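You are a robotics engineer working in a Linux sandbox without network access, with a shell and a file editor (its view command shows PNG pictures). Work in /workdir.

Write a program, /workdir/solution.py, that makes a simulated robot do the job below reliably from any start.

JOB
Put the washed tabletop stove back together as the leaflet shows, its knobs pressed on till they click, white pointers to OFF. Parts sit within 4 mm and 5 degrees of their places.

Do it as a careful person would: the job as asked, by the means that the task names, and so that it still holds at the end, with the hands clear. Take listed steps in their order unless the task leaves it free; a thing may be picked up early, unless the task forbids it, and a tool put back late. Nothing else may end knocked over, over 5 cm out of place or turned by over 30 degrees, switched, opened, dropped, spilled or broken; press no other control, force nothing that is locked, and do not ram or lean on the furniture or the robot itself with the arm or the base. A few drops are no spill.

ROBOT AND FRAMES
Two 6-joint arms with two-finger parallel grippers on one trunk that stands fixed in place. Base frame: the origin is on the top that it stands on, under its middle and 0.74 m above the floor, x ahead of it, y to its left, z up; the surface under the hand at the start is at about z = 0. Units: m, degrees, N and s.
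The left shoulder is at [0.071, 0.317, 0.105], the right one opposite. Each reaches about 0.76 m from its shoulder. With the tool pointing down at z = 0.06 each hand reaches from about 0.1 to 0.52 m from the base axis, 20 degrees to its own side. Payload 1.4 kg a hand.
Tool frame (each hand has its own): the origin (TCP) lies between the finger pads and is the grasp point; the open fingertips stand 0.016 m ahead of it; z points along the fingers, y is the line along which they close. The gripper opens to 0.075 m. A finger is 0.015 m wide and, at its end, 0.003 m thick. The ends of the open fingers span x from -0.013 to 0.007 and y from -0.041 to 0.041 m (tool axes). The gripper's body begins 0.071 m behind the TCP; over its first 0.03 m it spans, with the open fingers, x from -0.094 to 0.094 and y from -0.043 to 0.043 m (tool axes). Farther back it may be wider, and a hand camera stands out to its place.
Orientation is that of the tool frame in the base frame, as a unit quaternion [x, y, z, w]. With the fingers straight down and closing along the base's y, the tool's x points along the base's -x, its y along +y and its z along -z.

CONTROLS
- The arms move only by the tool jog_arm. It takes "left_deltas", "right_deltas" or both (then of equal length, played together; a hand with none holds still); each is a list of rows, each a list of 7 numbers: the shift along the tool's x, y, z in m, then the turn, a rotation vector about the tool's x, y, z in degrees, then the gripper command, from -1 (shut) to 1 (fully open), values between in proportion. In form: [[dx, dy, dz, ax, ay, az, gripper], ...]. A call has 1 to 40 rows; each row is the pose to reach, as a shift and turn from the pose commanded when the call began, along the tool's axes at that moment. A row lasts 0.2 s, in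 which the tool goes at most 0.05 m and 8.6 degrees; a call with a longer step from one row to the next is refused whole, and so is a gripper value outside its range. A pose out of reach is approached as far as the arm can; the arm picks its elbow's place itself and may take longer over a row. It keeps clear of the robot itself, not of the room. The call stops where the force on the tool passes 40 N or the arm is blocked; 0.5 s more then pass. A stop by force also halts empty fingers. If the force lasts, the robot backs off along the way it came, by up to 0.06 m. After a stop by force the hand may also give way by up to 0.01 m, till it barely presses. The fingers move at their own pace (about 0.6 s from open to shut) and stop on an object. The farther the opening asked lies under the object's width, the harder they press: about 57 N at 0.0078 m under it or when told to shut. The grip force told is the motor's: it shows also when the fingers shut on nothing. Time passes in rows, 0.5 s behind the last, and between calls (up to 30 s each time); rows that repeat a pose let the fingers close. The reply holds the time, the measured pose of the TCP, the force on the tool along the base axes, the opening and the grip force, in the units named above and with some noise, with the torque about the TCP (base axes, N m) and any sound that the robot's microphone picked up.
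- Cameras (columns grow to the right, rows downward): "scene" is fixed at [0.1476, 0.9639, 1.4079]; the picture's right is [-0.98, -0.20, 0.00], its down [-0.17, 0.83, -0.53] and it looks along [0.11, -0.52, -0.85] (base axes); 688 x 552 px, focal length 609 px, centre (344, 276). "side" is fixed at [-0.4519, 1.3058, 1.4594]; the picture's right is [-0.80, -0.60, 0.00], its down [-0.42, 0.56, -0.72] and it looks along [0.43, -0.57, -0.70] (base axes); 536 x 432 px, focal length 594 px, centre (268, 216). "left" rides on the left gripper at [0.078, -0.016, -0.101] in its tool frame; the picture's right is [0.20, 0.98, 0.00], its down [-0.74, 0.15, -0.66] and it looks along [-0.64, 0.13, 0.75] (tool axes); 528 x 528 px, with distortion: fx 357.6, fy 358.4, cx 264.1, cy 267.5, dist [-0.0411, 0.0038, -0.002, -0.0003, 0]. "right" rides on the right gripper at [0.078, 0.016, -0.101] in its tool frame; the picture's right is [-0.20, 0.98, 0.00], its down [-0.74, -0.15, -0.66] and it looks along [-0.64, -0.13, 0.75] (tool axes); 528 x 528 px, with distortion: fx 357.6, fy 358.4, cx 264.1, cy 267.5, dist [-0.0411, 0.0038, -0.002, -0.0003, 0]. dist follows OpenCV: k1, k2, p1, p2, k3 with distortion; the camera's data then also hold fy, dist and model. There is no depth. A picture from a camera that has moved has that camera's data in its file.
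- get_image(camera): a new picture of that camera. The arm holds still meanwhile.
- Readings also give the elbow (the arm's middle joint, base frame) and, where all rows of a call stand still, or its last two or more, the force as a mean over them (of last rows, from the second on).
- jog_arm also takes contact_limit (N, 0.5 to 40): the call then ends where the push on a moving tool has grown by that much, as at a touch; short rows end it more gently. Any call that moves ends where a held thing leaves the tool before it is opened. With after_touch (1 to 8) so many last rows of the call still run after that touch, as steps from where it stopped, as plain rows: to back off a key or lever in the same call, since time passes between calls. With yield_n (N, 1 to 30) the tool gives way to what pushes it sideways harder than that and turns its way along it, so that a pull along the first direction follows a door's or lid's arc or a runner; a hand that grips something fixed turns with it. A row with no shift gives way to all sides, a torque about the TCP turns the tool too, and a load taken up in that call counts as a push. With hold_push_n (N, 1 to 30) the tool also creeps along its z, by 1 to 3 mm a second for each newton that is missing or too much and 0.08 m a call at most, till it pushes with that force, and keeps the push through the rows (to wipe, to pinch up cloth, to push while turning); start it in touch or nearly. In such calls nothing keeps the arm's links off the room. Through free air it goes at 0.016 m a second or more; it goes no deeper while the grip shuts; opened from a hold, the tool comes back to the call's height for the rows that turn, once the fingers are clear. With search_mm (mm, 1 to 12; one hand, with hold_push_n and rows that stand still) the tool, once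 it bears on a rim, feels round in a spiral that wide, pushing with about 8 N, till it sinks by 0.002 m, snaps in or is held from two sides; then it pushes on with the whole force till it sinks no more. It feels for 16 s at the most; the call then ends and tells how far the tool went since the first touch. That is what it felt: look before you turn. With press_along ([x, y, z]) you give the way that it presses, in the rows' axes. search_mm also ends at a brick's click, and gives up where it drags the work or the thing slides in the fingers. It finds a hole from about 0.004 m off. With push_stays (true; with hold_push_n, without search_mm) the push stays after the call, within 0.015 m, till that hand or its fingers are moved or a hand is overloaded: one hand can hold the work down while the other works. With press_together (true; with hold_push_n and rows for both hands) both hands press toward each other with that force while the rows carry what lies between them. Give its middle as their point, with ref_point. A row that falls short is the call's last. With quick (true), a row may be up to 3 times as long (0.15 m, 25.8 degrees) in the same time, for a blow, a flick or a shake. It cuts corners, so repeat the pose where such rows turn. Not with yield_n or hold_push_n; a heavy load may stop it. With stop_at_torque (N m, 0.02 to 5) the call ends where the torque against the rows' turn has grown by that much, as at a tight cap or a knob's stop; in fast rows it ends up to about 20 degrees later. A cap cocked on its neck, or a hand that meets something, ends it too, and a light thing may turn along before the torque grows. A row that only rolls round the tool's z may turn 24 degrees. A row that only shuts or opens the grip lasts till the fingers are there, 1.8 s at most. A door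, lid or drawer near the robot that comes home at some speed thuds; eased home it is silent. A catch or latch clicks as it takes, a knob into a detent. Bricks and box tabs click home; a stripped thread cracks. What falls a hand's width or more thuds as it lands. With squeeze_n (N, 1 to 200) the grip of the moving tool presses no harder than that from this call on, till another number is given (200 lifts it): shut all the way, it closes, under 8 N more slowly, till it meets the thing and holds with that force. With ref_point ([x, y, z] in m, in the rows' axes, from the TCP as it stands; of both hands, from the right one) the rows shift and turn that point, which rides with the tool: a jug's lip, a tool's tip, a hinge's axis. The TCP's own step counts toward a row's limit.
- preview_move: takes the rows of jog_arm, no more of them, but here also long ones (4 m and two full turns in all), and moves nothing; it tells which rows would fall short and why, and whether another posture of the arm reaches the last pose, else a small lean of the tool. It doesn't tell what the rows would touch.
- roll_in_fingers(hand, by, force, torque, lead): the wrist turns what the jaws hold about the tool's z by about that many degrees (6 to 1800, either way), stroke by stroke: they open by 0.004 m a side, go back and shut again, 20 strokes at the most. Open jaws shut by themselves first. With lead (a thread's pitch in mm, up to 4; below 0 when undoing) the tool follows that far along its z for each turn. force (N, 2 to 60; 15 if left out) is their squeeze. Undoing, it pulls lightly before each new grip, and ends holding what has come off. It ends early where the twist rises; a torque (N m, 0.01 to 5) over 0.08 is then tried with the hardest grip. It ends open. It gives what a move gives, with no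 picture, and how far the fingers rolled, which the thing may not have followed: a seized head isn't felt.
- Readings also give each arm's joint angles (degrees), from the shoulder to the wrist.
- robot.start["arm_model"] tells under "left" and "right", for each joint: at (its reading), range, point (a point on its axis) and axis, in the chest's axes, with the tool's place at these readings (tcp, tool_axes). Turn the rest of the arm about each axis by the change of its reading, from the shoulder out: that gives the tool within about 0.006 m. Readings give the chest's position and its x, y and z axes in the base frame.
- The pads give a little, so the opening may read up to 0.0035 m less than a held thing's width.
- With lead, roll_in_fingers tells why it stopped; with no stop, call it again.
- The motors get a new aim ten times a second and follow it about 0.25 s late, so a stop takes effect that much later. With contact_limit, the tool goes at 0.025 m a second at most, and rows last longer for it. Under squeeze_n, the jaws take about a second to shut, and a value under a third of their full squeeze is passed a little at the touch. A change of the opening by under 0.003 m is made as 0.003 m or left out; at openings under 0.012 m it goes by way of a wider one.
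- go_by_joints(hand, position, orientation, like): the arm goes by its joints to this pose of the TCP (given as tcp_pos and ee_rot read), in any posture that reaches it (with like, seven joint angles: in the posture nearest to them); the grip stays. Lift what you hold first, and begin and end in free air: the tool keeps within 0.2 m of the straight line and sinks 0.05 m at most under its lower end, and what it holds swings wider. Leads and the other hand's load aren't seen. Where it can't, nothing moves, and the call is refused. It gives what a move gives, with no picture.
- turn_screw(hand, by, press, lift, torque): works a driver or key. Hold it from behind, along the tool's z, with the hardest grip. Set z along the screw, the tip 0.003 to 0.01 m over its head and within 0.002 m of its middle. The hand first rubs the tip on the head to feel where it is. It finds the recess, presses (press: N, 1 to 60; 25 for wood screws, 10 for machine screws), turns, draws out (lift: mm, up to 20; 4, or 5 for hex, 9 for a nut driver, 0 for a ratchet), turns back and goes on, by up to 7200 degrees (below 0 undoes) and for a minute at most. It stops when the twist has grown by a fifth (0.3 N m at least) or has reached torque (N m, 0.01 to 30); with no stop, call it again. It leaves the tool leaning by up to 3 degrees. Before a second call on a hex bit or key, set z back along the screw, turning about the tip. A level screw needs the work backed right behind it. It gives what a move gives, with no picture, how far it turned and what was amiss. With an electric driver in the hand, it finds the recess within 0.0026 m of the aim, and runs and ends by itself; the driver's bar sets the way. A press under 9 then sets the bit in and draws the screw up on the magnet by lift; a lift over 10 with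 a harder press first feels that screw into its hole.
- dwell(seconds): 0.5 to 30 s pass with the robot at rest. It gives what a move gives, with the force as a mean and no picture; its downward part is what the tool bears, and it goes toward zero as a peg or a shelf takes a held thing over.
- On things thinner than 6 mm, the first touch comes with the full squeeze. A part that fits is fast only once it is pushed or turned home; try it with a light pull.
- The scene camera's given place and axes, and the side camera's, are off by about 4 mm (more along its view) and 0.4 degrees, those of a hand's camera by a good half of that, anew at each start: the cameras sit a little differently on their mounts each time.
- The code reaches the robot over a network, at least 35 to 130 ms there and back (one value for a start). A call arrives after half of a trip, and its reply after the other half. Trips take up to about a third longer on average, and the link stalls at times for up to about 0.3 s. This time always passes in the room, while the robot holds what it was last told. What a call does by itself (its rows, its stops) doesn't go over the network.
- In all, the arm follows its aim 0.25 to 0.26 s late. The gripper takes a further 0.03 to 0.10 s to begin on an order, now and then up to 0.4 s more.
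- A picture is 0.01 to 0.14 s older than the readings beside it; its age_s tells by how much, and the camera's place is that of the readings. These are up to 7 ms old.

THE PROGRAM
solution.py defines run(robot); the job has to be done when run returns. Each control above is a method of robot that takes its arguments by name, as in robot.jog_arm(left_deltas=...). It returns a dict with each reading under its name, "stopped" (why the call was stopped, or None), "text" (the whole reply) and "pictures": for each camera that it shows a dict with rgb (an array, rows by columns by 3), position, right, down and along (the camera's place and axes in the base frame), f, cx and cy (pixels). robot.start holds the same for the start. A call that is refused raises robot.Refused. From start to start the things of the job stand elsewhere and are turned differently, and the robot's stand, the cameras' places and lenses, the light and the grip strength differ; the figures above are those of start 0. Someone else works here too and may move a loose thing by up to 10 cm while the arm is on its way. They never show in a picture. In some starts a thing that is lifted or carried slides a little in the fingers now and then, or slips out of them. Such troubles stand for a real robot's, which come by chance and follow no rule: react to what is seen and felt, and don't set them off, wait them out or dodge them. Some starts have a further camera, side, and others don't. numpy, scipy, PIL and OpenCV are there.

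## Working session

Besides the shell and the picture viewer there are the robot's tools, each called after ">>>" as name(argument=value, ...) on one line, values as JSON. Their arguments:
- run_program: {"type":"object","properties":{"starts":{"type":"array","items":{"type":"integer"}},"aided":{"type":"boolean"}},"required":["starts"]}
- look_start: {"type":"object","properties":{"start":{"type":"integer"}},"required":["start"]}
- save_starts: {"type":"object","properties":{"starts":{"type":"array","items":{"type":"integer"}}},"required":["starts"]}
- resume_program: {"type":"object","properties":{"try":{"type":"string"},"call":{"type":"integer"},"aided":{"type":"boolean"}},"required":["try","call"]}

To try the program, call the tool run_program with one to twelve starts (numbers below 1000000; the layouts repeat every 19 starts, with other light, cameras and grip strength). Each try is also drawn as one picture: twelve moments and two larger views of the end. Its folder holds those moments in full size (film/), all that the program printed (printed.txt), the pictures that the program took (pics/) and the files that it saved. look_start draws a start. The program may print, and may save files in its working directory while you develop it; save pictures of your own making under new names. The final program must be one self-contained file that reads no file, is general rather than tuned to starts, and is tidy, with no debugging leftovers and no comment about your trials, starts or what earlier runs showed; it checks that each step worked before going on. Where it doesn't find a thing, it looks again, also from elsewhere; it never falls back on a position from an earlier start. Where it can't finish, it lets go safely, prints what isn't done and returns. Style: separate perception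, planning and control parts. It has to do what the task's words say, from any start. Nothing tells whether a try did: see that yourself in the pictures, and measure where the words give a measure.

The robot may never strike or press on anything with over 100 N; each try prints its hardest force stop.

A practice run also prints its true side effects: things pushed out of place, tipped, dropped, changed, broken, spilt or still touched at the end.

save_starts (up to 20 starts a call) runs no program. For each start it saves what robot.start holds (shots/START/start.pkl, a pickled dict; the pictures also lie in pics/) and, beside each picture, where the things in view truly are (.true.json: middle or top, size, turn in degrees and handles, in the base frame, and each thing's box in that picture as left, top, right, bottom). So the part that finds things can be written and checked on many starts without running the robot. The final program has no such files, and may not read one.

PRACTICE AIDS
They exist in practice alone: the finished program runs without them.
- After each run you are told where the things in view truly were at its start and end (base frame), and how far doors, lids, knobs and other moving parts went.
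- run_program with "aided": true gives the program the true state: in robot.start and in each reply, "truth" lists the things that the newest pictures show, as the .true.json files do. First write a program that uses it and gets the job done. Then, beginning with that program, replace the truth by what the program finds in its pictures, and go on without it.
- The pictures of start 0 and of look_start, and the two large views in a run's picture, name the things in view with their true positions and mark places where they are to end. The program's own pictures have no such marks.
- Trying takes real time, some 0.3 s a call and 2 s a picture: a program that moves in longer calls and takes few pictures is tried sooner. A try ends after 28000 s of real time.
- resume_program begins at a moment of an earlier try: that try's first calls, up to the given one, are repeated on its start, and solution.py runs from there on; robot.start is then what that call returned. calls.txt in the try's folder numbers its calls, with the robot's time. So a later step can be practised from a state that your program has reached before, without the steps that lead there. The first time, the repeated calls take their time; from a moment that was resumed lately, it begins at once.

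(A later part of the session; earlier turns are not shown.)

```bash
cd /workdir; cat src/d_parts.py
```

```text
# ----------------------------------------------------------------------
# The loose parts
# ----------------------------------------------------------------------
# How a family looks from above: its hues, and the radii in mm that it fills and leaves free.
LOOKS = {"bowl": (("cool", "light"), [(25, 48)], [(0, 16), (59, 67)]),
         "ring": (("brass",), [(0, 22)], [(36, 44)]),
         "cover": (("cool", "dark"), [(0, 17)], [(35, 43)]),
         "support": (("cool", "dark"), [(54, 61)], [(41, 48), (68, 75)]),
         "knob": (("red",), [(0, 14)], [(26, 34)])}
# Shiny side walls mirror the wood, so of these parts only the top keeps its hue.
TOPS = {kind: Shape([(0, kind.radius / MM, top - 0.5, top)])
        for kind, top in [(BOWL, 14)] + [(cover, 13.1) for cover in COVERS]}
GAPS = {KNOB: Shape(boxes=[POINTER]), BOWL: Shape([(0, 21.3, 2.5, 3)])}
MOST_OBLIQUE = {"bowl": 76, "ring": 85, "cover": 62, "support": 72, "knob": 80}
LEAST_SCORE = {"bowl": 0.52, "ring": 0.6, "cover": 0.6, "support": 0.52, "knob": 0.6}
STRIPE = np.array([[x, 0, 25.2] for x in (3, 5.5, 8, 10.5, 13)]) * MM
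PRONGS = np.vstack([[[r, 0, z] for r, z in ((38, 40), (44, 40), (50, 40), (56, 40), (60, 40), (60, 30), (60, 22))]
                    @ rot_z(yaw * DEG).T for yaw in (45, 135, 225, 315)]) * MM


def hues(view):
    """Maps of how brass, red, cool (unlike wood), dark and light each pixel is."""
    if view.hues is None:
        logs = np.log(cv2.GaussianBlur(view.rgb, (0, 0), 0.8) + 6)
        u, v = logs[..., 0] - logs[..., 1], logs[..., 1] - logs[..., 2]
        view.hues = {"brass": np.clip((v - 0.6 * u - 0.17) / 0.16, 0, 1),
                     "red": np.clip((u - 0.7 * v - 0.27) / 0.3, 0, 1),
                     "cool": np.clip(0.5 - u - v, 0, 0.8) * 2, "dark": -logs.mean(2) * 0.7}
        view.hues["light"] = -view.hues["dark"]
        red = view.hues["red"]
        holes = cv2.morphologyEx(red, cv2.MORPH_CLOSE, np.ones((13, 13))) - red
        view.hues["stripe"] = cv2.GaussianBlur(holes * np.exp(logs[..., 1]) / 100, (0, 0), 2.5)
    return view.hues


def hue_at(view, hue, points):
    return view.lens.lookup(hues(view)[hue], view.project(points))


def plan_view(view, height, cell):
    """A grid of points at a height round the camera, and which of them the view shows steeply enough."""
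    x, y = np.meshgrid(*(np.arange(-0.48, 0.48, cell) + middle for middle in view.eye[:2]), indexing="ij")
    points = np.stack([x, y, 0 * x + height], -1)
    valid = view.shows(points, 1) & (-unit(points - view.eye)[..., 2] > np.cos(68 * DEG))
    return points, valid.astype(np.float32)


def peaks_of(score, points, least):
    peaks = (score > least) & (score == cv2.dilate(score, np.ones((11, 11))))
    return points[peaks][np.argsort(-score[peaks])]


def seeds(view, family, level, covers):
    """Places on a level where the picture has a patch of the family's hue and size."""
    cell = 0.003
    names, filled, free = LOOKS[family]
    points, valid = plan_view(view, level + 0.009, cell)
    pixels = view.project(points)
    radius = np.hypot(*np.mgrid[-25:26, -25:26]) * cell / MM
    kernels = [sum((a <= radius) & (radius <= b) for a, b in zones).astype(np.float32) for zones in (filled, free)]
    shares = [cv2.filter2D(valid, -1, kernel / kernel.sum()) for kernel in kernels]
    score = 0
    for name in names:
        patch = view.sample(hues(view)[name], pixels) * valid
        inside, outside = (cv2.filter2D(patch, -1, kernel / kernel.sum()) / np.maximum(share, 0.1)
                           for kernel, share in zip(kernels, shares))
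        score = np.maximum(score, (inside - outside) * (shares[0] > 0.55) * (shares[1] > 0.35))
    places = peaks_of(score, points, 0.25)
    return places[view.unhidden(places, covers)][:10] - 0.009 * UP


def rim_seeds(view, kind, level):
    """Places on a level where the picture has a round edge of a part's size, whatever its hue."""
    cell, rim = 0.002, kind.shape.tubes[:, 1].max()
    points, valid = plan_view(view, level + 0.012, cell)
    along, across = np.gradient(view.sample(view.rgb, view.project(points)).mean(2))
    slope = along + 1j * across
    field = slope ** 2 / (abs(slope) ** 2 + 16) * valid
    u, v = np.mgrid[-36:37, -36:37] * cell
    kernel = np.exp(2j * np.arctan2(v, u)) * (abs(np.hypot(u, v) - rim) < 0.002 + 0.05 * rim)
    score = sum(cv2.filter2D(part(field), -1, part(kernel) / abs(kernel).sum()) for part in (np.real, np.imag))
    return peaks_of(score, points, 0.08)[:8] - 0.012 * UP


def edge_step(view, kind, frame):
    return max(0.002, min(kind.radius / 16, 0.0035), norm(frame[:3, 3] - view.eye) / 110)


def match_outline(view, kind, frame, width, covers):
    """Measurement rows for the places near a part's outline where its hue ends."""
    step = edge_step(view, kind, frame)
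    points, outwards = visible_edges(view, TOPS.get(kind, kind.shape), frame, 1.3 * step, covers, True)
    if kind in GAPS:
        inner, away = visible_edges(view, GAPS[kind], frame, 0.6 * step, covers, True)
        points, outwards = np.vstack([points, inner]), np.vstack([outwards, -away])
    if not len(points):
        return np.zeros((0, 8))
    drop = 0
    for name in LOOKS[kind.family][0]:
        values, steps = profiles(view, points, outwards, np.ceil(2 * width) + 3, hues(view)[name])
        drop = drop + np.maximum(values[:, :-4] - values[:, 4:], 0)
    offsets, heights = best_peak(drop + 1e-4, steps[2:-2], width)
    return np.c_[points, view.slopes(points, outwards), offsets, np.clip((heights - 0.04) / 0.12, 0, 1)]


def match_part(view, kind, frame, width, covers):
    return match_edges(view, *visible_edges(view, kind.shape, frame, edge_step(view, kind, frame), covers), width)


def fit(match, view, kind, frame, spread, widths, covers=(), start=None):
    """A part's pose that fits the picture, within a spread of the given pose."""
    return adjust(lambda trial, width: match(view, kind, trial, width, covers),
                  frame, frame @ shift(z=kind.height / 2), spread, widths, start)[0]


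def confirmed(found, slack):
    """The share of the measured edges that lie where they should."""
    return (found[:, 7] * np.exp(-0.5 * (found[:, 6] / slack) ** 2)).sum() / (len(found) + 3)


def agreement(match, view, kind, frame, covers=(), slack=0.9):
    return confirmed(match(view, kind, frame, slack, covers), slack)


def share_in_view(view, kind, frame, covers=()):
    points = apply(frame, outline(kind))
    return (view.shows(points) & view.unhidden(points, covers)).mean()


def has_hue(view, kind, frame):
    points = apply(frame, kind.face)
    points = points[view.shows(points, 1)]
    if not len(points):
        return False
    brass, red, cool = (hue_at(view, name, points).mean() for name in ("brass", "red", "cool"))
    if kind.family in ("ring", "knob"):
        return (brass if kind.family == "ring" else red) > 0.6
    around = hue_at(view, "cool", apply(frame, kind.face * [1.8, 1.8, 1])).mean()
    return brass < 0.3 and red < 0.3 and cool > max(0.45, around - 0.25 if kind.family == "cover" else 0)


def best_turn(view, kind, frame):
    """The pose turned about its axis to where a support's prongs or a knob's stripe are seen."""
    if not kind.turns:
        return frame
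    trials = frame @ pose(rot_z(np.linspace(0, 2 * np.pi / kind.turns, 36, False)))
    if kind is KNOB:
        return trials[hue_at(view, "stripe", apply(trials, STRIPE)).sum(1).argmax()]
    points = apply(trials, PRONGS)
    likeness = hue_at(view, "dark", points) - hues(view)["dark"].min() + hue_at(view, "cool", points)
    seen = view.shows(points, 0)
    return trials[np.where(seen, likeness, np.median(likeness)).sum(1).argmax()]


def upright(frame, level):
    return pose(rot_z(yaw_of(frame)), (frame[0, 3], frame[1, 3], level))


def slide_to(view, kind, frame, level):
    """The pose moved along the line of sight until its underside is on a level."""
    ray = apply(frame, UP * kind.height / 2) - view.eye
    return shift(*(ray * (level - frame[2, 3]) / ray[2])) @ frame


def rated(view, kind, frame, covers):
    """A part at a pose, with how well edges, outline and hue bear it out."""
    edges = agreement(match_part, view, kind, frame, covers)
    border = agreement(match_outline, view, kind, frame, covers, 1.5)
    return Thing(kind, frame, np.sqrt(edges * border) * has_hue(view, kind, frame), norm(frame[:3, 3] - view.eye))


def fit_lying(view, kind, frame, covers):
    """A part that lies flat near the given pose."""
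    spread = [0.01, 0.01, 0.005, DEG / 2, DEG / 2, 0.3]
    trial = fit(match_outline, view, kind, best_turn(view, kind, frame), spread, (7, 4), covers)
    trial = best_turn(view, kind, shift(z=frame[2, 3] - trial[2, 3]) @ trial)
    rough = fit(match_outline, view, kind, trial, spread, (4, 2), covers)
    if agreement(match_outline, view, kind, rough, covers, 2.5) < 0.35:
        return Thing(kind, rough)
    starts = [rough] + [slide_to(view, kind, rough, frame[2, 3] + dz) for dz in (0.003, -0.007)
                        if kind in (KNOB, BOWL) and abs(rough[2, 3] - frame[2, 3] - dz) > 0.003]
    fits = [fit(match_part, view, kind, start, spread, (2, 1.2, 1, 1), covers) for start in starts]
    return max((rated(view, kind, trial, covers) for trial in fits), key=lambda thing: thing.score)


def leaning(kind, frame, heading, lean):
    """A pose tilted about the part's middle towards a compass direction."""
    middle = shift(z=kind.height / 2)
    return frame @ middle @ pose(rot_z(heading) @ rot_y(lean) @ rot_z(-heading)) @ inv(middle)


def fit_leaning(view, kind, frame, covers):
    """A part that lies tilted over an edge, near the given pose."""
    lean = min(0.45, 0.01 / kind.radius)
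    spread = [0.008, 0.008, 0.004, lean / 2, lean / 2, 0.3]
    trials = []
    for heading in np.arange(0, 360, 60 if kind is KNOB else 120) * DEG:
        trial = leaning(kind, frame, heading, lean)
        for widths in ((5, 3), (3, 2)):
            trial = fit(match_outline, view, kind, best_turn(view, kind, trial), spread, widths, covers)
        trials.append(rated(view, kind, fit(match_part, view, kind, trial, spread, (2.5, 1.5, 1), covers), covers))
    return max(trials, key=lambda thing: thing.score)


def well_seen(view, thing, covers):
    family = thing.kind.family
    facing = unit(view.eye - thing.middle) @ thing.frame[:3, 2] > np.cos(MOST_OBLIQUE[family] * DEG)
    return (facing and thing.score > LEAST_SCORE[family]
            and share_in_view(view, thing.kind, thing.frame, covers) > 0.6)


def identify(view, family, place, covers):
    """The part of a family that best explains the picture at a place, or None."""
    kinds, level = [kind for kind in KINDS if kind.family == family], place[2]
    flat = [fit_lying(view, kind, shift(*place), covers) for kind in kinds]
    best = max(flat, key=lambda thing: thing.score - 3 * abs(thing.frame[2, 3] - level))
    if 0.15 < best.score < 0.78 and family != "cover":
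        for thing in sorted(flat, key=lambda thing: -thing.score)[:2]:
            start = upright(slide_to(view, thing.kind, thing.frame, level), level)
            tilted = fit_leaning(view, thing.kind, start, covers)
            steepest = min(0.75, 0.016 / thing.kind.radius)
            if tilted.score > best.score + 0.04 and 5 * DEG < tilt_of(tilted.frame) < steepest:
                best = tilted
    on_level = abs(best.frame[2, 3] - level) < 0.006 + 0.05 * norm(view.eye - place)
    return best if on_level and well_seen(view, best, covers) else None


def track(view, kind, frame, spread, covers, doubt):
    """A part near an expected pose, up to doubt pixels away; its score is the share of edges found."""
    widths = [width for width in (12, 8, 5, 3) if width <= doubt] + [2, 1.2, 1, 1]
    level = np.minimum(spread, [np.inf] * 3 + [0.01] * 2 + [np.inf])
    starts = [(frame, widths), (fit(match_part, view, kind, frame, level, widths[-6:-2], covers), widths[-3:]),
              (fit(match_outline, view, kind, frame, spread, widths[:-2], covers), widths[-4:])]
    fits = [fit(match_part, view, kind, frame, spread, tail, covers, start) for start, tail in starts]
    seen = [Thing(kind, trial, agreement(match_part, view, kind, trial, covers, 1.1),
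                  norm(trial[:3, 3] - view.eye)) for trial in fits]
    return max(seen, key=lambda thing: thing.score - 0.5 * tilt_of(inv(frame) @ thing.frame))


def fit_fallen(view, kind, frame, covers):
    """A part near a pose that may lie higher or lower than that, and lean on something."""
    lean = min(0.45, 0.014 / kind.radius)
    spread = [0.01] * 3 + [lean / 2] * 2 + [0.3]
    starts = [frame] + [leaning(kind, frame, heading * DEG, lean) for heading in range(0, 360, 72)]
    trials = [track(view, kind, best_turn(view, kind, start), spread, covers, 12) for start in starts]
    trials.sort(key=lambda thing: -thing.score)
    trials += [track(view, kind, best_turn(view, kind, thing.frame), spread, covers, 5) for thing in trials[:2]]
    best = max(trials, key=lambda thing: thing.score - 0.1 * tilt_of(thing.frame))
    best.score *= has_hue(view, kind, best.frame)
    return best


def track_held(view, kind, tool, hold):
    """A part in the fingers, where it may have slid along the pads or turned between them."""
    spread = [0.002] * 3 + [0.04] * 3
    seen = track(view, kind, tool @ hold, spread, [], 8)
    if seen.score < 0.55:
        tips = shift(z=0.01)
        turns = [rot_y(turn * DEG) for turn in range(-40, 41, 8)] + [rot_x(turn * DEG) for turn in (-22, -12, 12, 22)]
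        slides = [shift(z=-drop) @ tool @ tips @ pose(turn) @ inv(tips) @ hold
                  for drop in (0, 0.005, 0.01) for turn in turns]
        slides.sort(key=lambda frame: -agreement(match_part, view, kind, frame, [], 3))
        for frame in slides[:6]:
            slid = track(view, kind, frame, spread, [], 8)
            seen = slid if slid.score > seen.score + 0.05 else seen
    return seen


def rests_at(seen, target):
    """Whether a part that has been seen lies at a pose, as far as a picture can tell."""
    off = inv(target) @ seen.frame
    if seen.kind is GUARD:
        ends = np.array([[0, y, GUARD.height] for y in (-0.19, 0.19)])
        moved = apply(off, ends) - ends
        return seen.score > 0.45 and (abs(moved) < [0.0065, 0.006, 0.012]).all() and np.ptp(moved[:, 0]) < 0.0045
    turned = abs(yaw_of(off)) > 4.5 * DEG and seen.kind.turns
    return (seen.score > 0.45 and norm(off[:2, 3]) < 0.0045 and abs(off[2, 3]) < HOME
            and tilt_of(off) < 4.5 * DEG and not turned)


def sight_seat(view, kind, seat, covers):
    """A seat's pose as a view shows what the part goes onto there; None if that isn't there."""
    shape, place = kind.guide
    middle = (seat @ place)[:3, 3]
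    covers = [body for body in covers if body[0] is not shape or norm(body[1][:3, 3] - middle) > 0.02]

    def measure(frame, width):
        return match_edges(view, *visible_edges(view, shape, frame @ place, 0.0015, covers), width)

    seen, _ = adjust(measure, seat, seat, [0.002, 0.002, 0.0008] + [0.002] * 3, (5, 3, 2, 1.2, 1, 1))
    return seen if confirmed(measure(seen, 1.1), 1.1) > 0.35 else None


def edge_directions(view):
    """A map of the picture's edges: twice their direction as a phase, their clearness as a size up to 1."""
    if view.directions is None:
        down, across = np.gradient(cv2.GaussianBlur(view.rgb, (0, 0), 1), axis=(0, 1))
        slope = across + 1j * down
        field = (slope ** 2).sum(2) / ((abs(slope) ** 2).sum(2) + 15)
        view.directions = cv2.GaussianBlur(field.real, (0, 0), 1) + 1j * cv2.GaussianBlur(field.imag, (0, 0), 1)
    return view.directions


def swings(pivot, across, up, roll=0.0):
    """Turns of the guard about the point of its trim at y = pivot.

    They take its farther end up to so far across and up or down, and its lower edge up to roll aside.
    """
    lever, centre = GUARD.radius + abs(pivot), shift(0, pivot, GUARD.height)
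    across, up, roll = (grid.ravel() for grid in np.meshgrid(
        *(np.linspace(-reach, reach, 2 * round(reach / 0.0015) + 1) for reach in (across, up, roll))))
    return centre @ pose(rot_z(across / lever) @ rot_x(up / lever) @ rot_y(roll / GUARD.height)) @ inv(centre)


def slides(reach):
    """Shifts of a long thing along its length."""
    return pose(pos=np.outer(np.arange(-reach, reach, 0.001), [0, 1, 0]))


def best_move(views, shape, frame, moves, covers):
    """The pose after that one of the moves which lays the most of a shape's edges on edges in the pictures."""
    trials, scores = frame @ moves, 0
    for view in views:
        points, normals = visible_edges(view, shape, frame, 0.003, covers)
        local = view.local(apply(trials @ inv(frame), points))
        found = view.lens.lookup(edge_directions(view), view.lens.pixels(local))
        along = (found * (normals @ [1, -1j]) ** 2).real
        scores = scores + ((along - 0.35) * view.lens.shows(local)) @ np.maximum(norm(points - view.eye), 0.2) ** -2
    return trials[np.argmax(scores)]


def sight_guard(views, shape, frame, searches, covers):
    """The guard as several views show a shape of it, after trying each set of moves in turn."""
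    def measure(trial, width):
        return np.vstack([match_edges(view, *visible_edges(view, shape, trial, 0.003, covers), width)
                          for view in views])

    for moves in searches:
        frame = best_move(views, shape, frame, moves, covers)
    spread = [0.002, 0.002, 0.0005, 0.002, 0.002, 0.01] if shape is TRIM else [0.002] * 3 + [0.01, 0.03, 0.01]
    seen, _ = adjust(measure, frame, frame @ shift(z=GUARD.height), spread, (2.5, 1.5, 1.2, 1))
    return Thing(GUARD, seen, confirmed(measure(seen, 1.1), 1.1))


def standing_guard(views, frame, covers):
    """The guard in its holders, where its plate mirrors the board and only the trim can be made out."""
    line = [swings(end, 0.012, 0) for end in (GUARD.radius, -GUARD.radius)]
    return sight_guard(views, TRIM, frame, 2 * (line + [slides(0.06)]), covers)


def guard_on_stove(views, frame, covers):
    """The guard as it was let go: either end may be in its clip, on it or beside it."""
    line = [swings(end, 0.015, 0.03) for end in (GUARD.radius, -GUARD.radius)]
    searches = 2 * (line + [slides(0.015)]) + [swings(0, 0.0015, 0.003, 0.0045)]
    return sight_guard(views, GUARD.shape, frame, searches, covers)


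def guard_in_hand(views, frame, grip, end, covers):
    """The guard held at y = grip, where it may have sagged or turned, as views of its end at y = end show it."""
    for reach in (0.036, 0.12):
        searches = [swings(grip, 0.009, reach, 0.003), slides(0.03), swings(end, 0.004, 0.012),
                    swings(grip, 0.004, 0.006, 0.006), slides(0.01)]
        seen = sight_guard(views, GUARD.shape, frame, searches, covers)
        if seen.score > 0.45:
            break
    return seen


def print_match(views, frame, blur):
    """How well views agree on what is printed on the leaflet, if it stands at a pose."""
    z, y = np.mgrid[0.04:0.25:0.003, -0.15:0.15:0.003]
    points = apply(frame @ LEAFLET_LEAN, np.stack([0 * y, y, z], -1))
    total = power = count = np.zeros(y.shape)
    for view in views:
        shown = view.shows(points).astype(np.float32)
        patch = view.sample(hues(view)["dark"], view.project(points)) * shown
        fine, coarse = (cv2.GaussianBlur(patch, (0, 0), size) / (cv2.GaussianBlur(shown, (0, 0), size) + 1e-4)
                        for size in (blur, 2 * blur + 2))
        detail = (fine - coarse) * shown
        total, power, count = total + detail, power + detail ** 2, count + shown
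    return (total ** 2 - power).sum() / ((power * (count - 1)).sum() + 1e-9)


def find_leaflet(views):
    """The leaflet's pose from the stove, in views whose poses are taken from the stove."""
    frame = shift(0.19, 0, 0.003 - PLATE_HEIGHT)
    for blur, steps in ((2, np.arange(-6, 7)), (1, np.arange(-3, 4) / 2), (0.5, np.arange(-2, 3) / 5)):
        for moves in (pose(pos=np.outer(steps, [0.01, 0, 0])), pose(rot_z(steps * 2.5 * DEG))):
            frame = max(frame @ moves, key=functools.partial(print_match, views, blur=blur))
    if print_match(views, frame, 1) < 0.6:
        return NEAREST_LEAFLET
    return best_move(views, LEAFLET_FACE, frame @ LEAFLET_LEAN, slides(0.07), [(CASING, np.eye(4))])


def overlap(a, b):
    if GUARD in (a.kind, b.kind):
        return a.kind is b.kind
    return norm(a.middle - b.middle) < 0.8 * (a.kind.radius + b.kind.radius)


def merit(thing):
    """How much a sighting counts against others of the same place."""
    return thing.score - max(thing.range - 0.25, 0) + 3 * thing.kind.radius + 0.25 * thing.kind.is_wide


def mistakable(view, thing, other):
    """Whether a part seen in a view may really be the other one, nearer or farther along the line of sight."""
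    similar = thing.kind.family == other.kind.family or (thing.kind.is_wide and other.kind.is_wide)
    return similar and norm(np.cross(unit(thing.middle - view.eye), other.middle - view.eye)) < 0.4 * other.kind.radius


def find_parts(view, level, covers):
    """All round parts that a view shows at about a level."""
    fits = [identify(view, family, place, covers) for family in LOOKS
            for place in seeds(view, family, level, covers)]
    found = []
    for thing in sorted(filter(None, fits), key=merit, reverse=True):
        if not any(overlap(thing, other) for other in found):
            found.append(thing)
    return found


def find_guard(views, level):
    """Rough pose of the guard standing on a level: a long grey bar at the height of its trim."""
    cell = 0.002
    x, y = np.meshgrid(np.arange(0, 0.75, cell), np.arange(-0.9, 0.9, cell), indexing="ij")
    points = np.stack([x, y, 0 * x + level + GUARD.height - 0.002], -1)
    total, count = 0, 0
    for view in views:
        shown = (view.shows(points) & (norm(points - view.eye) < 0.5)).astype(np.float32)
        patch = view.sample(hues(view)["cool"] + 0.5 * hues(view)["dark"], view.project(points))
        ridge = np.clip(cv2.morphologyEx(patch, cv2.MORPH_TOPHAT, np.ones((9, 9))), 0, 0.4)
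        total, count = total + ridge * shown, count + shown
    evidence = total / (count + 0.3)
    u, v = np.mgrid[-110:111, -110:111] * cell
    best = 0.05, None
    for yaw in np.arange(0, 180, 1.5) * DEG:
        across, along = abs(u * np.cos(yaw) + v * np.sin(yaw)), abs(v * np.cos(yaw) - u * np.sin(yaw))
        bar = (across < 0.004) & (along < 0.2)
        beside = (across < 0.014) & (along < 0.215) & ((across > 0.007) | (along > 0.203))
        score = cv2.filter2D(evidence, -1, (bar / bar.sum() - beside / beside.sum()).astype(np.float32))
        index = np.unravel_index(score.argmax(), score.shape)
        if score[index] > best[0]:
            best = score[index], pose(rot_z(yaw), (x[index], y[index], level))
    return best[1]
```

```bash
cd /workdir; cat src/b_models.py; cat lib.py
```

```text
# ======================================================================
# Models: the arms, the stove and its parts
# ======================================================================
JOINT_LOW = np.array([-148, -88, 18, -88, -88, -118]) * DEG
JOINT_HIGH = np.array([148, 118, 175, 88, 88, 118]) * DEG
SHOULDER_OFFSET, UPPER_ARM, WRIST_LINK = 0.02, 0.264, 0.0742
FULL_STRETCH = 0.519    # from shoulder to wrist
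FOREARM = np.array([-0.0604, 0.0, 0.2449])
HAND = np.array([0.044, 0.0, 0.1665])
FULL_OPENING = 0.075
# A finger from its tip backwards: tool z, x of its back edge, thickness.
FINGER = np.array([[16, -5, 2], [8, -11, 3.5], [0, -17, 5], [-10, -28, 6.5], [-20, -40, 11],
                   [-30, -57, 15], [-40, -80, 19], [-55, -98, 24], [-71, -98, 24]]) * MM
FINGER_FRONT = 6 * MM
FINGERTIPS = np.array([[5.7, 39.6, 16], [5.7, -39.6, 16]]) * MM


def arm_base(side):
    return np.array([0.06, 0.3 * side, 0.105])


def chain(side, q):
    """Tool pose, and a point on and the direction of each joint axis."""
    q = np.moveaxis(np.asarray(q, float), -1, 0)
    turret = rot_z(q[0])
    upper = turret @ rot_y(q[1])
    fore = upper @ rot_y(q[2])
    wrist = fore @ rot_y(q[3])
    hand = wrist @ rot_x(q[4]) @ rot_z(q[5])
    shoulder = arm_base(side) + turret[..., 0] * SHOULDER_OFFSET
    elbow = shoulder + upper[..., 2] * UPPER_ARM
    pitch = elbow + fore @ FOREARM
    swivel = pitch + wrist[..., 2] * WRIST_LINK
    points = [0 * shoulder + arm_base(side), shoulder, elbow, pitch, swivel, swivel]
    axes = [turret[..., 2]] + [turret[..., 1]] * 3 + [wrist[..., 0], hand[..., 2]]
    return pose(hand, swivel + hand @ HAND), np.stack(points, -2), np.stack(axes, -2)


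def forward(side, q):
    return chain(side, q)[0]


def wrist_place(side, tool):
    """The turret's angle, and in its plane: the hand's rotation, its pitch, and the wrist out and up."""
    swivel = tool[..., :3, 3] - tool[..., :3, :3] @ HAND - arm_base(side)
    turret = np.arctan2(swivel[..., 1], swivel[..., 0])
    rest = rot_z(-turret) @ tool[..., :3, :3]
    pitch = np.arctan2(rest[..., 0, 2], rest[..., 2, 2]) % (2 * np.pi)
    out = norm(swivel[..., :2]) - SHOULDER_OFFSET - WRIST_LINK * np.sin(pitch)
    return turret, rest, pitch, out, swivel[..., 2] - WRIST_LINK * np.cos(pitch)


def inverse(side, tool):
    """Joint angles for tool poses; NaN where a pose is out of reach."""
    turret, rest, pitch, out, up = wrist_place(side, tool)
    fore = norm(FOREARM)
    cosine = (out ** 2 + up ** 2 - UPPER_ARM ** 2 - fore ** 2) / (2 * UPPER_ARM * fore)
    bend = np.arccos(np.where(abs(cosine) <= 1, cosine, np.nan))
    shoulder = np.arctan2(out, up) - np.arctan2(fore * np.sin(bend), UPPER_ARM + fore * cosine)
    elbow = bend + np.arctan2(-FOREARM[0], FOREARM[2])
    return np.stack([turret, shoulder, elbow, pitch - shoulder - elbow,
                     np.arcsin(np.clip(-rest[..., 1, 2], -1, 1)),
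                     np.arctan2(rest[..., 1, 0], rest[..., 1, 1])], -1)


def joint_room(q):
    """How far a posture is from a joint limit or from having its wrist over the base; negative beyond."""
    upper, fore, wrist = np.moveaxis(np.cumsum(q[..., 1:4], -1), -1, 0)
    out = (SHOULDER_OFFSET + UPPER_ARM * np.sin(upper) + FOREARM[0] * np.cos(fore)
           + FOREARM[2] * np.sin(fore) + WRIST_LINK * np.sin(wrist))
    room = np.minimum(q - JOINT_LOW, JOINT_HIGH - q).min(-1)
    return np.nan_to_num(np.minimum(room, (out - 0.06) / 0.3), nan=-1.0)


def sag(side, q, centre):
    """How far the joints give under the guard's weight, when its centre is at a point of the tool frame."""
    tool, points, axes = chain(side, q)
    levers = (np.cross(apply(tool, [centre]) - points, -UP) * axes).sum(-1)
    return levers * np.array([2, 2, 2, 16, 16, 16]) * DEG


def gravity_torque(side, q):
    tool, points, axes = chain(side, q)
    masses = [(1, 1.3, (points[..., 1, :] + points[..., 2, :]) / 2),
              (2, 1.0, (points[..., 2, :] + points[..., 3, :]) / 2),
              (3, 0.4, points[..., 4, :]),
              (5, 0.7, points[..., 4, :] + tool[..., :3, :3] @ [0.01, 0, 0.06])]
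    return sum((np.cross(centre[..., None, :] - points, -9.81 * mass * UP) * axes).sum(-1)
               * (np.arange(6) <= link) for link, mass, centre in masses)


class ArmModel:
    """Where hand and camera really are for given joint readings.

    Its errors: base shift and tilt (5), joint zeros (6), joint flex per N m (6), camera mount (6).
    """
    USUAL = np.r_[0.012, 0, -0.002, 0, -0.8 * DEG, np.array([0, 0, -0.4, 2.5, 0.8, 1]) * DEG,
                  np.array([0, 0.06, 0.19, 0.53, 1.8, 3.8]) * DEG, np.zeros(6)]
    SPREAD = np.r_[0.012, 0.005, 0.005, 0.3 * DEG, 0.7 * DEG,
                   np.array([0.8, 0.6, 0.8, 2.5, 2, 2.5]) * DEG,
                   np.array([0.01, 0.04, 0.08, 0.3, 0.8, 1.5]) * DEG, 0.002, 0.002, 0.0035, [0.2 * DEG] * 3]

    def __init__(self, side, mount, errors=USUAL):
        self.side, self.nominal_mount, self.errors = side, mount, np.array(errors)
        foot = shift(*arm_base(side))
        self.base = foot @ from_vector(np.r_[errors[:5], 0]) @ inv(foot)
        self.mount = mount @ from_vector(errors[17:])

    def bend(self, q):
        return self.errors[5:11] + self.errors[11:17] * gravity_torque(self.side, q)

    def tool(self, q):
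        return self.base @ forward(self.side, q + self.bend(q))

    def joints(self, tool):
        """Readings for tool poses, and how far each is from a limit or from full stretch."""
        q = inverse(self.side, inv(self.base) @ tool)
        q = q - self.bend(q - self.errors[5:11])
        slack = FULL_STRETCH - np.hypot(*wrist_place(self.side, tool)[3:])
        return q, np.minimum(joint_room(q), slack / (2 * MM) * DEG)

    def camera(self, q, read_camera):
        mount = inv(forward(self.side, q)) @ read_camera
        return self.tool(q) @ mount @ inv(self.nominal_mount) @ self.mount


def finger_points(opening, sign, across=2):
    """Points on the inner and outer face of one finger."""
    return np.array([[x, sign * (opening / 2 + y), z] for z, back, thickness in FINGER
                     for x in np.linspace(back, FINGER_FRONT, across) for y in (0, thickness)])


# The stove's frame: middle of its top plate, x to the back, z up.
PLATE_HEIGHT, PLATE_DEPTH, PLATE_WIDTH = 0.056, 0.2012, 0.452
BURNER_PITCH, BURNER_X, STEM_X, CLIP_X = 0.1456, 0.018, -0.0783, 0.0936
BURNERS = {"large": 1, "small": 0, "medium": -1}
POSTS = {size: Shape([(0, 18.5, 0, 12), (bore, bore + 1.75, 12, 22)])
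         for size, bore in (("large", 13.95), ("small", 6.35), ("medium", 9.7))}
STEM = Shape([(0, 11, 0, 2.9), (0, 2.9, 2.9, 10.6)])
CLIP = Shape(boxes=[(0, -5.8, -2.1, -14.3, 11.5, 0, 24.8), (0, 2.1, 5.8, -14.3, 11.5, 0, 24.8),
                    (0, -5.8, 5.8, 11.5, 15.4, 0, 24.8)])
CASING = Shape(boxes=[(0, -105, 105, -230, 230, -56, 0)])
FITTINGS = ([(POSTS[size], shift(BURNER_X, k * BURNER_PITCH)) for size, k in BURNERS.items()]
            + [(STEM, shift(STEM_X, k * BURNER_PITCH)) for k in BURNERS.values()]
            + [(CLIP, shift(CLIP_X, 0.19)), (CLIP, pose(rot_z(np.pi), (CLIP_X, -0.19, 0)))])
CLIP_VIEW = np.array([CLIP_X - 0.01, 0.18, 0.05])    # a camera aimed here sees the left clip and the guard's end


def oval(centre, width, height):
    angle = np.linspace(0, 2 * np.pi, 25)
    return np.c_[centre + width * np.cos(angle), height * np.sin(angle)]


# The words round each stem: their place beside it, and their strokes in mm as one reads them.
WORDS = {
    "HI": ((0.0, 0.0312), [[(-5.45, -4.85), (-5.45, 4.85)], [(0.97, -4.85), (0.97, 4.85)],
                           [(-5.45, 0), (0.97, 0)], [(5.45, -4.85), (5.45, 4.85)]]),
    "LO": ((0.0, -0.0311), [[(-7.3, -4.85), (-7.3, 4), (-1.45, 4)], oval(3.7, 3.7, 4.1)]),
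    "OFF": ((0.0279, 0.0002), [oval(-7.3, 3.3, 3.6), [(-0.97, 4.35), (-0.97, -3.5), (4.2, -3.5)],
                               [(-0.97, 0.2), (3.9, 0.2)], [(6.4, 0.2), (11.35, 0.2)],
                               [(6.4, 4.35), (6.4, -3.5), (11.65, -3.5)]]),
}
LETTERING = [(word, np.array([STEM_X + x, k * BURNER_PITCH + y, 0.0]))
             for k in (-1, 0, 1) for word, ((x, y), _) in WORDS.items()]

# The leaflet leans back on a stand behind the stove. Its frame is at the middle of its lower edge, z up its face.
LEAFLET = Shape(boxes=[(0, -2, 170, -212, 212, -20, 304)])
LEAFLET_FACE = Shape(boxes=[(0, 0, 1, -210, 210, 0, 302)])
LEAFLET_LEAN = pose(rot_y(30 * DEG))
NEAREST_LEAFLET = pose(rot_y(20 * DEG), (0.135, 0, -PLATE_HEIGHT))      # from the stove, as long as it isn't found
# The camera pole stands between the arms' feet.
TRUNK = [(Shape([(0, 55, 0, 900)]), np.eye(4))] + [
    (Shape([(0, 40, -105, 0)], [(0, -37, 37, -100, 100, -105, -88)]), shift(*arm_base(side))) for side in (1, -1)]
FOOT = Shape(boxes=[(0, -15, 15, -85, 85, -105, -58)])     # the core of an arm's foot, from the arm's base
# The arms keep to the table round the stove: beyond it are walls and the window sill.
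BOUNDS = Shape(boxes=[(0, -900, 900, -1000, -745, -100, 900), (0, -900, 900, 850, 1000, -100, 900),
                      (0, 425, 900, -900, 900, -100, 900), (0, 375, 900, -900, 900, 160, 900)])
BOARD_HEIGHT = 0.01
TABLE_LEVEL = 0.007     # loose parts lie about this high: on a board, beside it or over its edge


def fixtures(stove, leaflet):
    """Shapes and poses of the large things that stay where they are."""
    return [(CASING, stove), (LEAFLET, stove @ leaflet), (BOUNDS, shift(*stove[:3, 3]))] + TRUNK


def fittings(stove):
    return [(shape, stove @ place) for shape, place in FITTINGS]


@dataclasses.dataclass(eq=False)
class Kind:
    """A sort of part. Its frame has the origin in the middle of its underside, z up."""
    name: str
    family: str
    shape: Shape
    radius: float
    height: float
    turns: int      # it looks the same so many times in a full turn; 0 for round parts
    seats: list     # its places in the stove's frame
    lead: float     # how far above its seat it first meets what guides it
    guide: tuple = None     # the shape that it goes onto, and that shape's pose from the seat

    @property
    def is_wide(self):
        """Whether it goes round a burner, and is too large for the free parts of the plate."""
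        return self.family in ("bowl", "support")

    @property
    def face(self):
        """Points on the top of its first tube."""
        r_in, r_out, _, top = self.shape.tubes[0]
        radius = (r_in + r_out) / 2 if r_in else 0.75 * r_out
        return rot_z(np.arange(16) * np.pi / 8) @ [radius, 0, top]


def burner_seats(z, x=BURNER_X, sizes=BURNERS):
    return [shift(x, BURNERS[size] * BURNER_PITCH, z) for size in sizes]


BOWL = Kind("drip bowl", "bowl", Shape([(21.4, 50, 0, 3), (50, 52, 3, 14)]),
            0.052, 0.014, 0, burner_seats(0), 0.012)
RINGS = [Kind(size + " flame ring", "ring", Shape([(bore, radius, 0, 17)]),
              radius * MM, 0.017, 0, burner_seats(0.012, sizes=[size]), 0.010, (POSTS[size], shift(z=-0.012)))
         for size, bore, radius in (("large", 17.5, 28.6), ("small", 10, 19.15), ("medium", 13.45, 23.6))]
COVERS = [Kind(size + " flame cover", "cover", Shape([(0, radius, 6, 13.1), (0, spigot, 0, 6)]),
               radius * MM, 0.014, 0, burner_seats(0.023, sizes=[size]), 0.006, (ring.shape, shift(z=-0.011)))
          for ring, size, spigot, radius in zip(RINGS, BURNERS, (16, 8.3, 12), (30, 20.5, 25))]
SUPPORT = Kind("pot support", "support",
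               Shape([(53.5, 59.9, 0, 11.6)], [(yaw, *box) for yaw in (45, 135, 225, 315) for box in (
                   (55, 62, -2.6, 2.6, 11.6, 34.2), (34.5, 62, -2.6, 2.6, 34.2, 44.5))]),
               0.063, 0.045, 4, burner_seats(0), 0.014)
GUARD_BOXES = [(0, -1, 1, -200, 200, 0, 67), (0, -4, 4, -200, 200, 67, 75)]
GUARD = Kind("wind guard", "guard", Shape(boxes=GUARD_BOXES), 0.2, 0.075, 2, [shift(CLIP_X)], 0.025)
TRIM = Shape(boxes=GUARD_BOXES[1:])
POINTER = (0, 1.9, 13.8, -1.7, 1.7, 25, 25.5)
KNOB = Kind("knob", "knob", Shape([(0, 16.1, 0, 8.9)], [(0, -14.6, 14.6, -5.4, 5.4, 8.9, 25), POINTER]),
            0.016, 0.026, 1, burner_seats(0.003, STEM_X), 0.0095, (STEM, shift(z=-0.003)))
HOME = 0.003    # a part that stops higher than this over its seat has caught on something
STEPS = [[BOWL], RINGS, COVERS, [SUPPORT], [GUARD], [KNOB]]
KINDS = [kind for step in STEPS for kind in step]


@functools.lru_cache(None)
def outline(kind):
    return kind.shape.edges(np.array([1.0, 0, 0]), min(0.012, kind.radius / 2))[0]


@dataclasses.dataclass(eq=False)
class Thing:
    """A part that has been seen."""
    kind: Kind
    frame: np.ndarray
    score: float = 0.0
    range: float = 0.0      # from how far it was seen
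    seat: int = None        # which of its kind's seats it has been put on
    doubtful: bool = False  # it may no longer be where it was seen

    @property
    def middle(self):
        return apply(self.frame, UP * self.kind.height / 2)
import glob,sys,os,pickle,json,time
for _f in sorted(glob.glob('/workdir/src/[a-z]_*.py')): exec(compile(open(_f).read(),_f,'exec'))
from mont import mont
np.set_printoptions(precision=2,suppress=True,linewidth=180)
def bgr(a): return np.ascontiguousarray(a[...,::-1]).astype('u1')
def overlay(v,items,ctr=None,half=70,z=3,gam=0.75,col=(0,255,0),step=0.002):
    if ctr is None: x0=y0=0; size=tuple(int(k*z) for k in v.lens.size)
    else: x0,y0=(np.round(v.project(np.array(ctr)))-half).astype(int); size=(int(2*half*z),)*2
    A=np.array([[z,0,-(x0-0.5)*z-0.5],[0,z,-(y0-0.5)*z-0.5]],float)
    im=cv2.warpAffine(bgr((v.rgb/255.)**gam*255),A,size,flags=cv2.INTER_CUBIC)
    for it in items:
        P,_=visible_edges(v,it[0],it[1],step)
        for p in v.project(P)@A[:,:2].T+A[:,2]: cv2.circle(im,tuple(np.round(p).astype(int)),1 if z>1.5 else 0,it[2] if len(it)>2 else col,-1)
    return im
def read_pose(d,h): return pose(Rotation.from_quat(d[h+'_ee_rot']).as_matrix(),d[h+'_tcp_pos'])
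def oldlog(run):
    L=pickle.load(open(f'/workdir/runs/{run}/log.pkl','rb')); out=[]
    mounts={h:inv(read_pose(L[0],h))@camera_pose(L[0]['pics'][h]) for h in SIDE}
    for d in L:
        if 'left_tcp_pos' in d: last=d
        if d['kind']=='pic' and d['cam'] in SIDE:
            h=d['cam']; out.append((h,inverse(SIDE[h],read_pose(last,h)),d['pics'][h],last[h+'_gripper_width']))
    return L[0],mounts,out
def readlog(run):
    out=[]
    with open(glob.glob(f'/workdir/runs/{run}*')[0]+'/log.pk','rb') as f:
        while True:
            try: out.append(pickle.load(f))
            except Exception: return out
def decode(p): return {**p,'rgb':cv2.imdecode(p['rgb'],1)}
def truth_things(ts):
    out=[]
    for t in ts:
        for k in KINDS:
            if k.name in t['name']:
                yaw=(t['yaw']+(90 if k in(KNOB,GUARD) else 0))*DEG; th=Thing(k,pose(rot_z(yaw),np.array(t['centre'])-UP*k.height/2)); th.tilt=t['tilt']; out.append(th)
    return out
def shot(i):
    s=pickle.load(open(f'/workdir/shots/{i}/start.pkl','rb')); ts={}
    for f in glob.glob(f'/workdir/shots/{i}/pics/*.true.json'):
        for t in json.load(open(f))['things']: ts[t['name'],tuple(t['centre'])]=t
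    return s,list(ts.values())
def true_stove(ts):
    t=[t for t in ts if 'tabletop stove' in t['name']][0]; return pose(rot_z((t['yaw']+90)*DEG),[*t['centre'][:2],PLATE_HEIGHT])@shift(-0.007)
def dataset(run):
    L=readlog(run); cal=[e[2] for e in L if e[0]=='note' and e[1]=='cal'][0]; V=[]; ts={}
    for e in L:
        if e[0]=='get_image' or e[0]=='start':
            for t in e[2].get('truth',[]): ts[t['name'],tuple(t['centre'])]=t
        if e[0]=='get_image': last=e[2]
        if e[0]=='note' and e[1]=='view':
            n=e[2]; h=n['arm']; p=decode(last['pictures'][h]); m=ArmModel(SIDE[h],cal['mounts'][h],cal['errors'][h])
            v=View(p,Lens(p,m.mount,n['width']),n['frame']); v.tag=n['tag']; v.arm=h; V.append(v)
    ts=list(ts.values()); fix=cal['stove']@inv(true_stove(ts)); th=truth_things(ts)
    for t in th: t.frame=(fix if run.startswith('008') else shift(*(cal['stove']-true_stove(ts))[:3,3]))@t.frame
    return cal,V,th
RUNS=['008_start3']+[f'009_start{i}' for i in (39,40,42,43,47,53)]
def runviews(run):
    L=readlog(run); V=[]; s=L[0][2]
    for e in L:
        if e[0]=='get_image': last=e[2]
        if e[0]=='note' and e[1]=='view':
            n=e[2]; h=n['arm']; p=decode(last['pictures'][h]); v=View(p,Lens(p,n['mount'],n['width']),n['frame']); v.note=n; v.n=n['n']; v.tag=n['tag']; v.arm=h; v.truth=last.get('truth'); V.append(v)
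    return L,V
KN={k.name:k for k in KINDS}
def believed(v): return [Thing(KN[k],f,seat=s) for k,f,s in v.note['things']]
def showviews(spec,z=0.75,cols=4,out='v/a.png'):
    ims=[]
    for run,ns in spec:
        L,V=runviews(run)
        for n in ns:
            v=min(V,key=lambda v:abs(v.n-n)); im=overlay(v,[(t.kind.shape,t.frame) for t in believed(v)],z=z,step=0.004)
            cv2.putText(im,f'{run[-2:]}:{v.n} {v.tag}',(20,14),0,0.45,(0,255,255),1); ims.append(im)
    mont(ims,out,cols)
def model_from(V,h):
    """arm errors refitted from logged (q, tool) pairs"""
    from scipy.optimize import least_squares
    vs=[v for v in V if v.arm==h][-12:]; q=np.array([v.q for v in vs]); T=np.array([v.note['tool'] for v in vs])
    def f(e):
        g=to_vector(inv(ArmModel(SIDE[h],vs[0].note['mount'],e).tool(q))@T); return np.r_[(g/([0.0005]*3+[0.002]*3)).ravel(),(e-ArmModel.USUAL)/ArmModel.SPREAD]
    return ArmModel(SIDE[h],vs[0].note['mount'],least_squares(f,ArmModel.USUAL,x_scale=ArmModel.SPREAD).x)
_rv=runviews
def runviews(run):
    L,V=_rv(run); last=L[0][2]; Q={}; n=0
    for e in L:
        if e[0] not in('note','start','refused'):
            n+=1
            if 'left_tcp_pos' in e[2]: last=e[2]
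            Q[n]=last
    for v in V: v.reply=Q[v.n]; v.q=posture_of(v.reply,v.arm)
    return L,V
def mkview(t):
    l=Lens.__new__(Lens); l.__dict__=t[1]; return View({'rgb':t[0]},l,t[2])

def scatter(panels,path='v/a.png',size=480):
    ims=[]
    for x,y,c,title in panels:
        im=np.full((size,size,3),255,np.uint8); x,y=np.array(x,float),np.array(y,float)
        lo=np.floor(np.array([x.min(),y.min()])/10)*10; hi=np.ceil(np.array([x.max(),y.max()])/10)*10
        f=lambda a,b:(int(30+(a-lo[0])/(hi[0]-lo[0])*(size-40)),int(size-20-(b-lo[1])/(hi[1]-lo[1])*(size-40)))
        st=10 if (hi-lo).max()<=120 else 20
        for g in np.arange(lo[0],hi[0]+1,st): cv2.line(im,f(g,lo[1]),f(g,hi[1]),(225,)*3); cv2.putText(im,'%d'%g,(f(g,0)[0]-8,size-6),0,0.3,(0,0,0))
        for g in np.arange(lo[1],hi[1]+1,st): cv2.line(im,f(lo[0],g),f(hi[0],g),(225,)*3); cv2.putText(im,'%d'%g,(2,f(0,g)[1]+3),0,0.3,(0,0,0))
        for a,b,k in zip(x,y,c): cv2.circle(im,f(a,b),2,[(255,0,0),(0,160,0),(0,0,255),(0,160,200),(200,0,200)][int(k)%5],-1)
        cv2.putText(im,title,(40,12),0,0.4,(0,0,0)); ims.append(im)
    cv2.imwrite(path,np.hstack(ims))
```

```bash
cd /workdir; cat src/c_vision.py | sed -n 1,175p
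```

```text
# ======================================================================
# Perception
# ======================================================================
def camera_pose(picture):
    u, _, vt = np.linalg.svd(np.array([picture["right"], picture["down"], picture["along"]]).T)
    return pose(u @ vt, picture["position"])


class Lens:
    """A camera's projection, and the pixels that the hand which carries it leaves free."""

    def __init__(self, picture, mount=None, opening=FULL_OPENING):
        self.size = np.array(picture["rgb"].shape[1::-1])
        self.focal = np.array([picture["f"], picture.get("fy", picture["f"])], float)
        self.centre = np.array([picture["cx"], picture["cy"]], float)
        self.bend = np.array(picture.get("dist", np.zeros(5)), float)
        free = np.ones(self.size[::-1], np.uint8)
        if mount is not None:
            housing = [[x, y, -0.062] for x in (-0.1, 0.008) for y in (-0.12, 0.12)]
            for corners in (finger_points(opening, 1), finger_points(opening, -1), housing):
                pixels = self.pixels(apply(inv(mount), corners)).astype(np.int32)
                cv2.fillConvexPoly(free, cv2.convexHull(pixels), 0)
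            free = cv2.erode(free, cv2.getStructuringElement(cv2.MORPH_ELLIPSE, (11, 11)))
        self.room = cv2.distanceTransform(np.pad(free, 1), cv2.DIST_L2, 3)[1:-1, 1:-1]
        self.room[[0, -1], :] = self.room[:, [0, -1]] = 0

    def pixels(self, local):
        flat = np.clip(local[..., :2] / np.maximum(local[..., 2:], 1e-3), -2, 2)
        x, y = flat[..., 0], flat[..., 1]
        r = x * x + y * y
        k1, k2, p1, p2, k3 = self.bend
        gain = 1 + r * (k1 + r * (k2 + r * k3))
        return np.stack([x * gain + 2 * p1 * x * y + p2 * (r + 2 * x * x),
                         y * gain + p1 * (r + 2 * y * y) + 2 * p2 * x * y], -1) * self.focal + self.centre

    def lookup(self, table, pixels):
        index = np.clip(np.nan_to_num(pixels) + 0.5, 0, self.size - 1).astype(int)
        return table[index[..., 1], index[..., 0]]

    def shows(self, local, margin=3):
        return (self.lookup(self.room, self.pixels(local)) > margin) & (local[..., 2] > 0.03)


class View:
    """A picture with the pose it was taken from."""

    def __init__(self, picture, lens, frame):
        self.rgb = np.ascontiguousarray(picture["rgb"]).astype(np.float32)
        self.lens, self.frame = lens, frame
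        self.hues = self.directions = None

    @property
    def eye(self):
        return self.frame[:3, 3]

    def local(self, points):
        return (points - self.eye) @ self.frame[:3, :3]

    def project(self, points):
        return self.lens.pixels(self.local(points))

    def shows(self, points, margin=3):
        return self.lens.shows(self.local(points), margin)

    def sample(self, image, pixels):
        pixels = pixels.astype(np.float32)
        return cv2.remap(image, pixels[..., 0], pixels[..., 1], cv2.INTER_LINEAR,
                         borderMode=cv2.BORDER_REPLICATE)

    def slopes(self, points, normals):
        """How many pixels along its normal a point's image moves per metre that it shifts."""
        local = self.local(points)
        sideways = normals * self.lens.focal
        depthwise = -(sideways * local[:, :2]).sum(1) / local[:, 2]
        return np.c_[sideways, depthwise] / local[:, 2:] @ self.frame[:3, :3].T

    def normals(self, points, tangents):
        along = unit(self.project(points + 1e-4 * tangents) - self.project(points))
        return np.c_[along[:, 1], -along[:, 0]]

    def unhidden(self, points, bodies):
        """Which points none of the bodies (shape, pose) covers."""
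        clear = np.ones(len(points), bool)
        rays = points - self.eye
        for shape, frame in bodies:
            near = norm(np.cross(unit(rays), frame[:3, 3] - self.eye)) < shape.reach
            if near.any():
                first = shape.hit(apply(inv(frame), self.eye), rays[near] @ frame[:3, :3])
                clear[near] &= first > 1 - 0.0015 / norm(rays[near])
        return clear


def visible_edges(view, shape, frame, step, others=(), outline_only=False):
    """World points and image normals of those edges of a shape which the view can show.

    With outline_only, just the edges against the background, their normals pointing outwards.
    """
    eye = apply(inv(frame), view.eye)
    points, tangents = shape.edges(eye, step)
    keep = view.shows(apply(frame, points))
    points, tangents = points[keep], tangents[keep]
    rays = points - eye
    aside = unit(np.cross(rays, tangents)) * 0.0004
    depth = shape.hit(eye, np.vstack([rays, rays + aside, rays - aside])).reshape(3, -1)
    slack = 1 - 0.0013 / norm(rays)
    keep = (depth[0] > slack) & (np.maximum(depth[1], depth[2]) > slack)
    if outline_only:
        keep &= np.isinf(depth[1]) != np.isinf(depth[2])
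        tangents = tangents * np.where(np.isinf(depth[1]), -1, 1)[:, None]
    points, tangents = apply(frame, points[keep]), tangents[keep] @ frame[:3, :3].T
    keep = view.unhidden(points, others)
    return points[keep], view.normals(points[keep], tangents[keep])


def profiles(view, points, normals, reach, image=None):
    """Colours, or the values of another image, along each point's normal in half-pixel steps."""
    steps = np.arange(-reach, reach + 0.1, 0.5)
    pixels = view.project(points)[:, None] + normals[:, None] * steps[:, None]
    return view.sample(view.rgb if image is None else image, pixels), steps


def best_peak(response, steps, width):
    """Offset and height of each row's best local maximum, favouring those near the middle."""
    inner = response[:, 1:-1]
    peaks = inner * (inner >= response[:, 2:]) * (inner > response[:, :-2])
    index = (np.sqrt(np.maximum(peaks, 0)) * np.exp(-0.25 * (steps[1:-1] / width) ** 2)).argmax(1)
    rows = np.arange(len(index))
    a, b, c = (response[rows, index + k] for k in range(3))
    return steps[index + 1] + 0.25 * np.clip((a - c) / (a - 2 * b + c - 1e-6), -1, 1), peaks[rows, index]


def match_edges(view, points, normals, width):
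    """Rows of (point, slope, offset in pixels, weight) for the image edges near model edges."""
    if not len(points):
        return np.zeros((0, 8))
    colours, steps = profiles(view, points, normals, np.ceil(2 * width) + 2)
    change = colours[:, 2:] - colours[:, :-2]
    grey = change.mean(2)
    response = np.sqrt(grey ** 2 + 4 * change.var(2))
    offsets, heights = best_peak(response, steps[1:-1], width)
    return np.c_[points, view.slopes(points, normals), offsets, np.clip((heights - 2) / 6, 0, 1)]


def adjust(measure, expected, pivot, spread, widths, start=None):
    """Fit a pose to what measure(pose, width) finds, by robust Gauss-Newton steps.

    The pose may differ from the expected one by a shift and turn of the given spread in the
    pivot's frame. Returns the pose and the information that the measurements hold on those six.
    """
    prior = np.diag(1 / np.asarray(spread) ** 2)
    twist = np.zeros(6) if start is None else to_vector(inv(pivot) @ start @ inv(expected) @ pivot)
    for width in widths:
        moved = pivot @ from_vector(twist)
        found = measure(moved @ inv(pivot) @ expected, width)
        slopes, offsets = found[:, 3:6], found[:, 6]
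        rows = np.c_[slopes @ pivot[:3, :3], np.cross(found[:, :3] - moved[:3, 3], slopes) @ pivot[:3, :3]]
        step, scale = np.zeros(6), 1.5 * width
        for _ in range(5):
            weights = found[:, 7] / (1 + ((offsets - rows @ step) / scale) ** 2) / (1.5 * width) ** 2
            information = rows.T @ (rows * weights[:, None])
            step = np.linalg.solve(information + prior, rows.T @ (weights * offsets) - prior @ twist)
            scale = max(0.5 * width, 0.6 * scale)
        twist = twist + step
    return pivot @ from_vector(twist) @ inv(pivot) @ expected, information


# ----------------------------------------------------------------------
# The stove
# ----------------------------------------------------------------------
@functools.lru_cache(None)
def word_template(word, cell):
    fine = cell / MM / 8
    half = np.array([int((0.015 if word == "OFF" else 0.012) / cell), int(0.007 / cell)])
```

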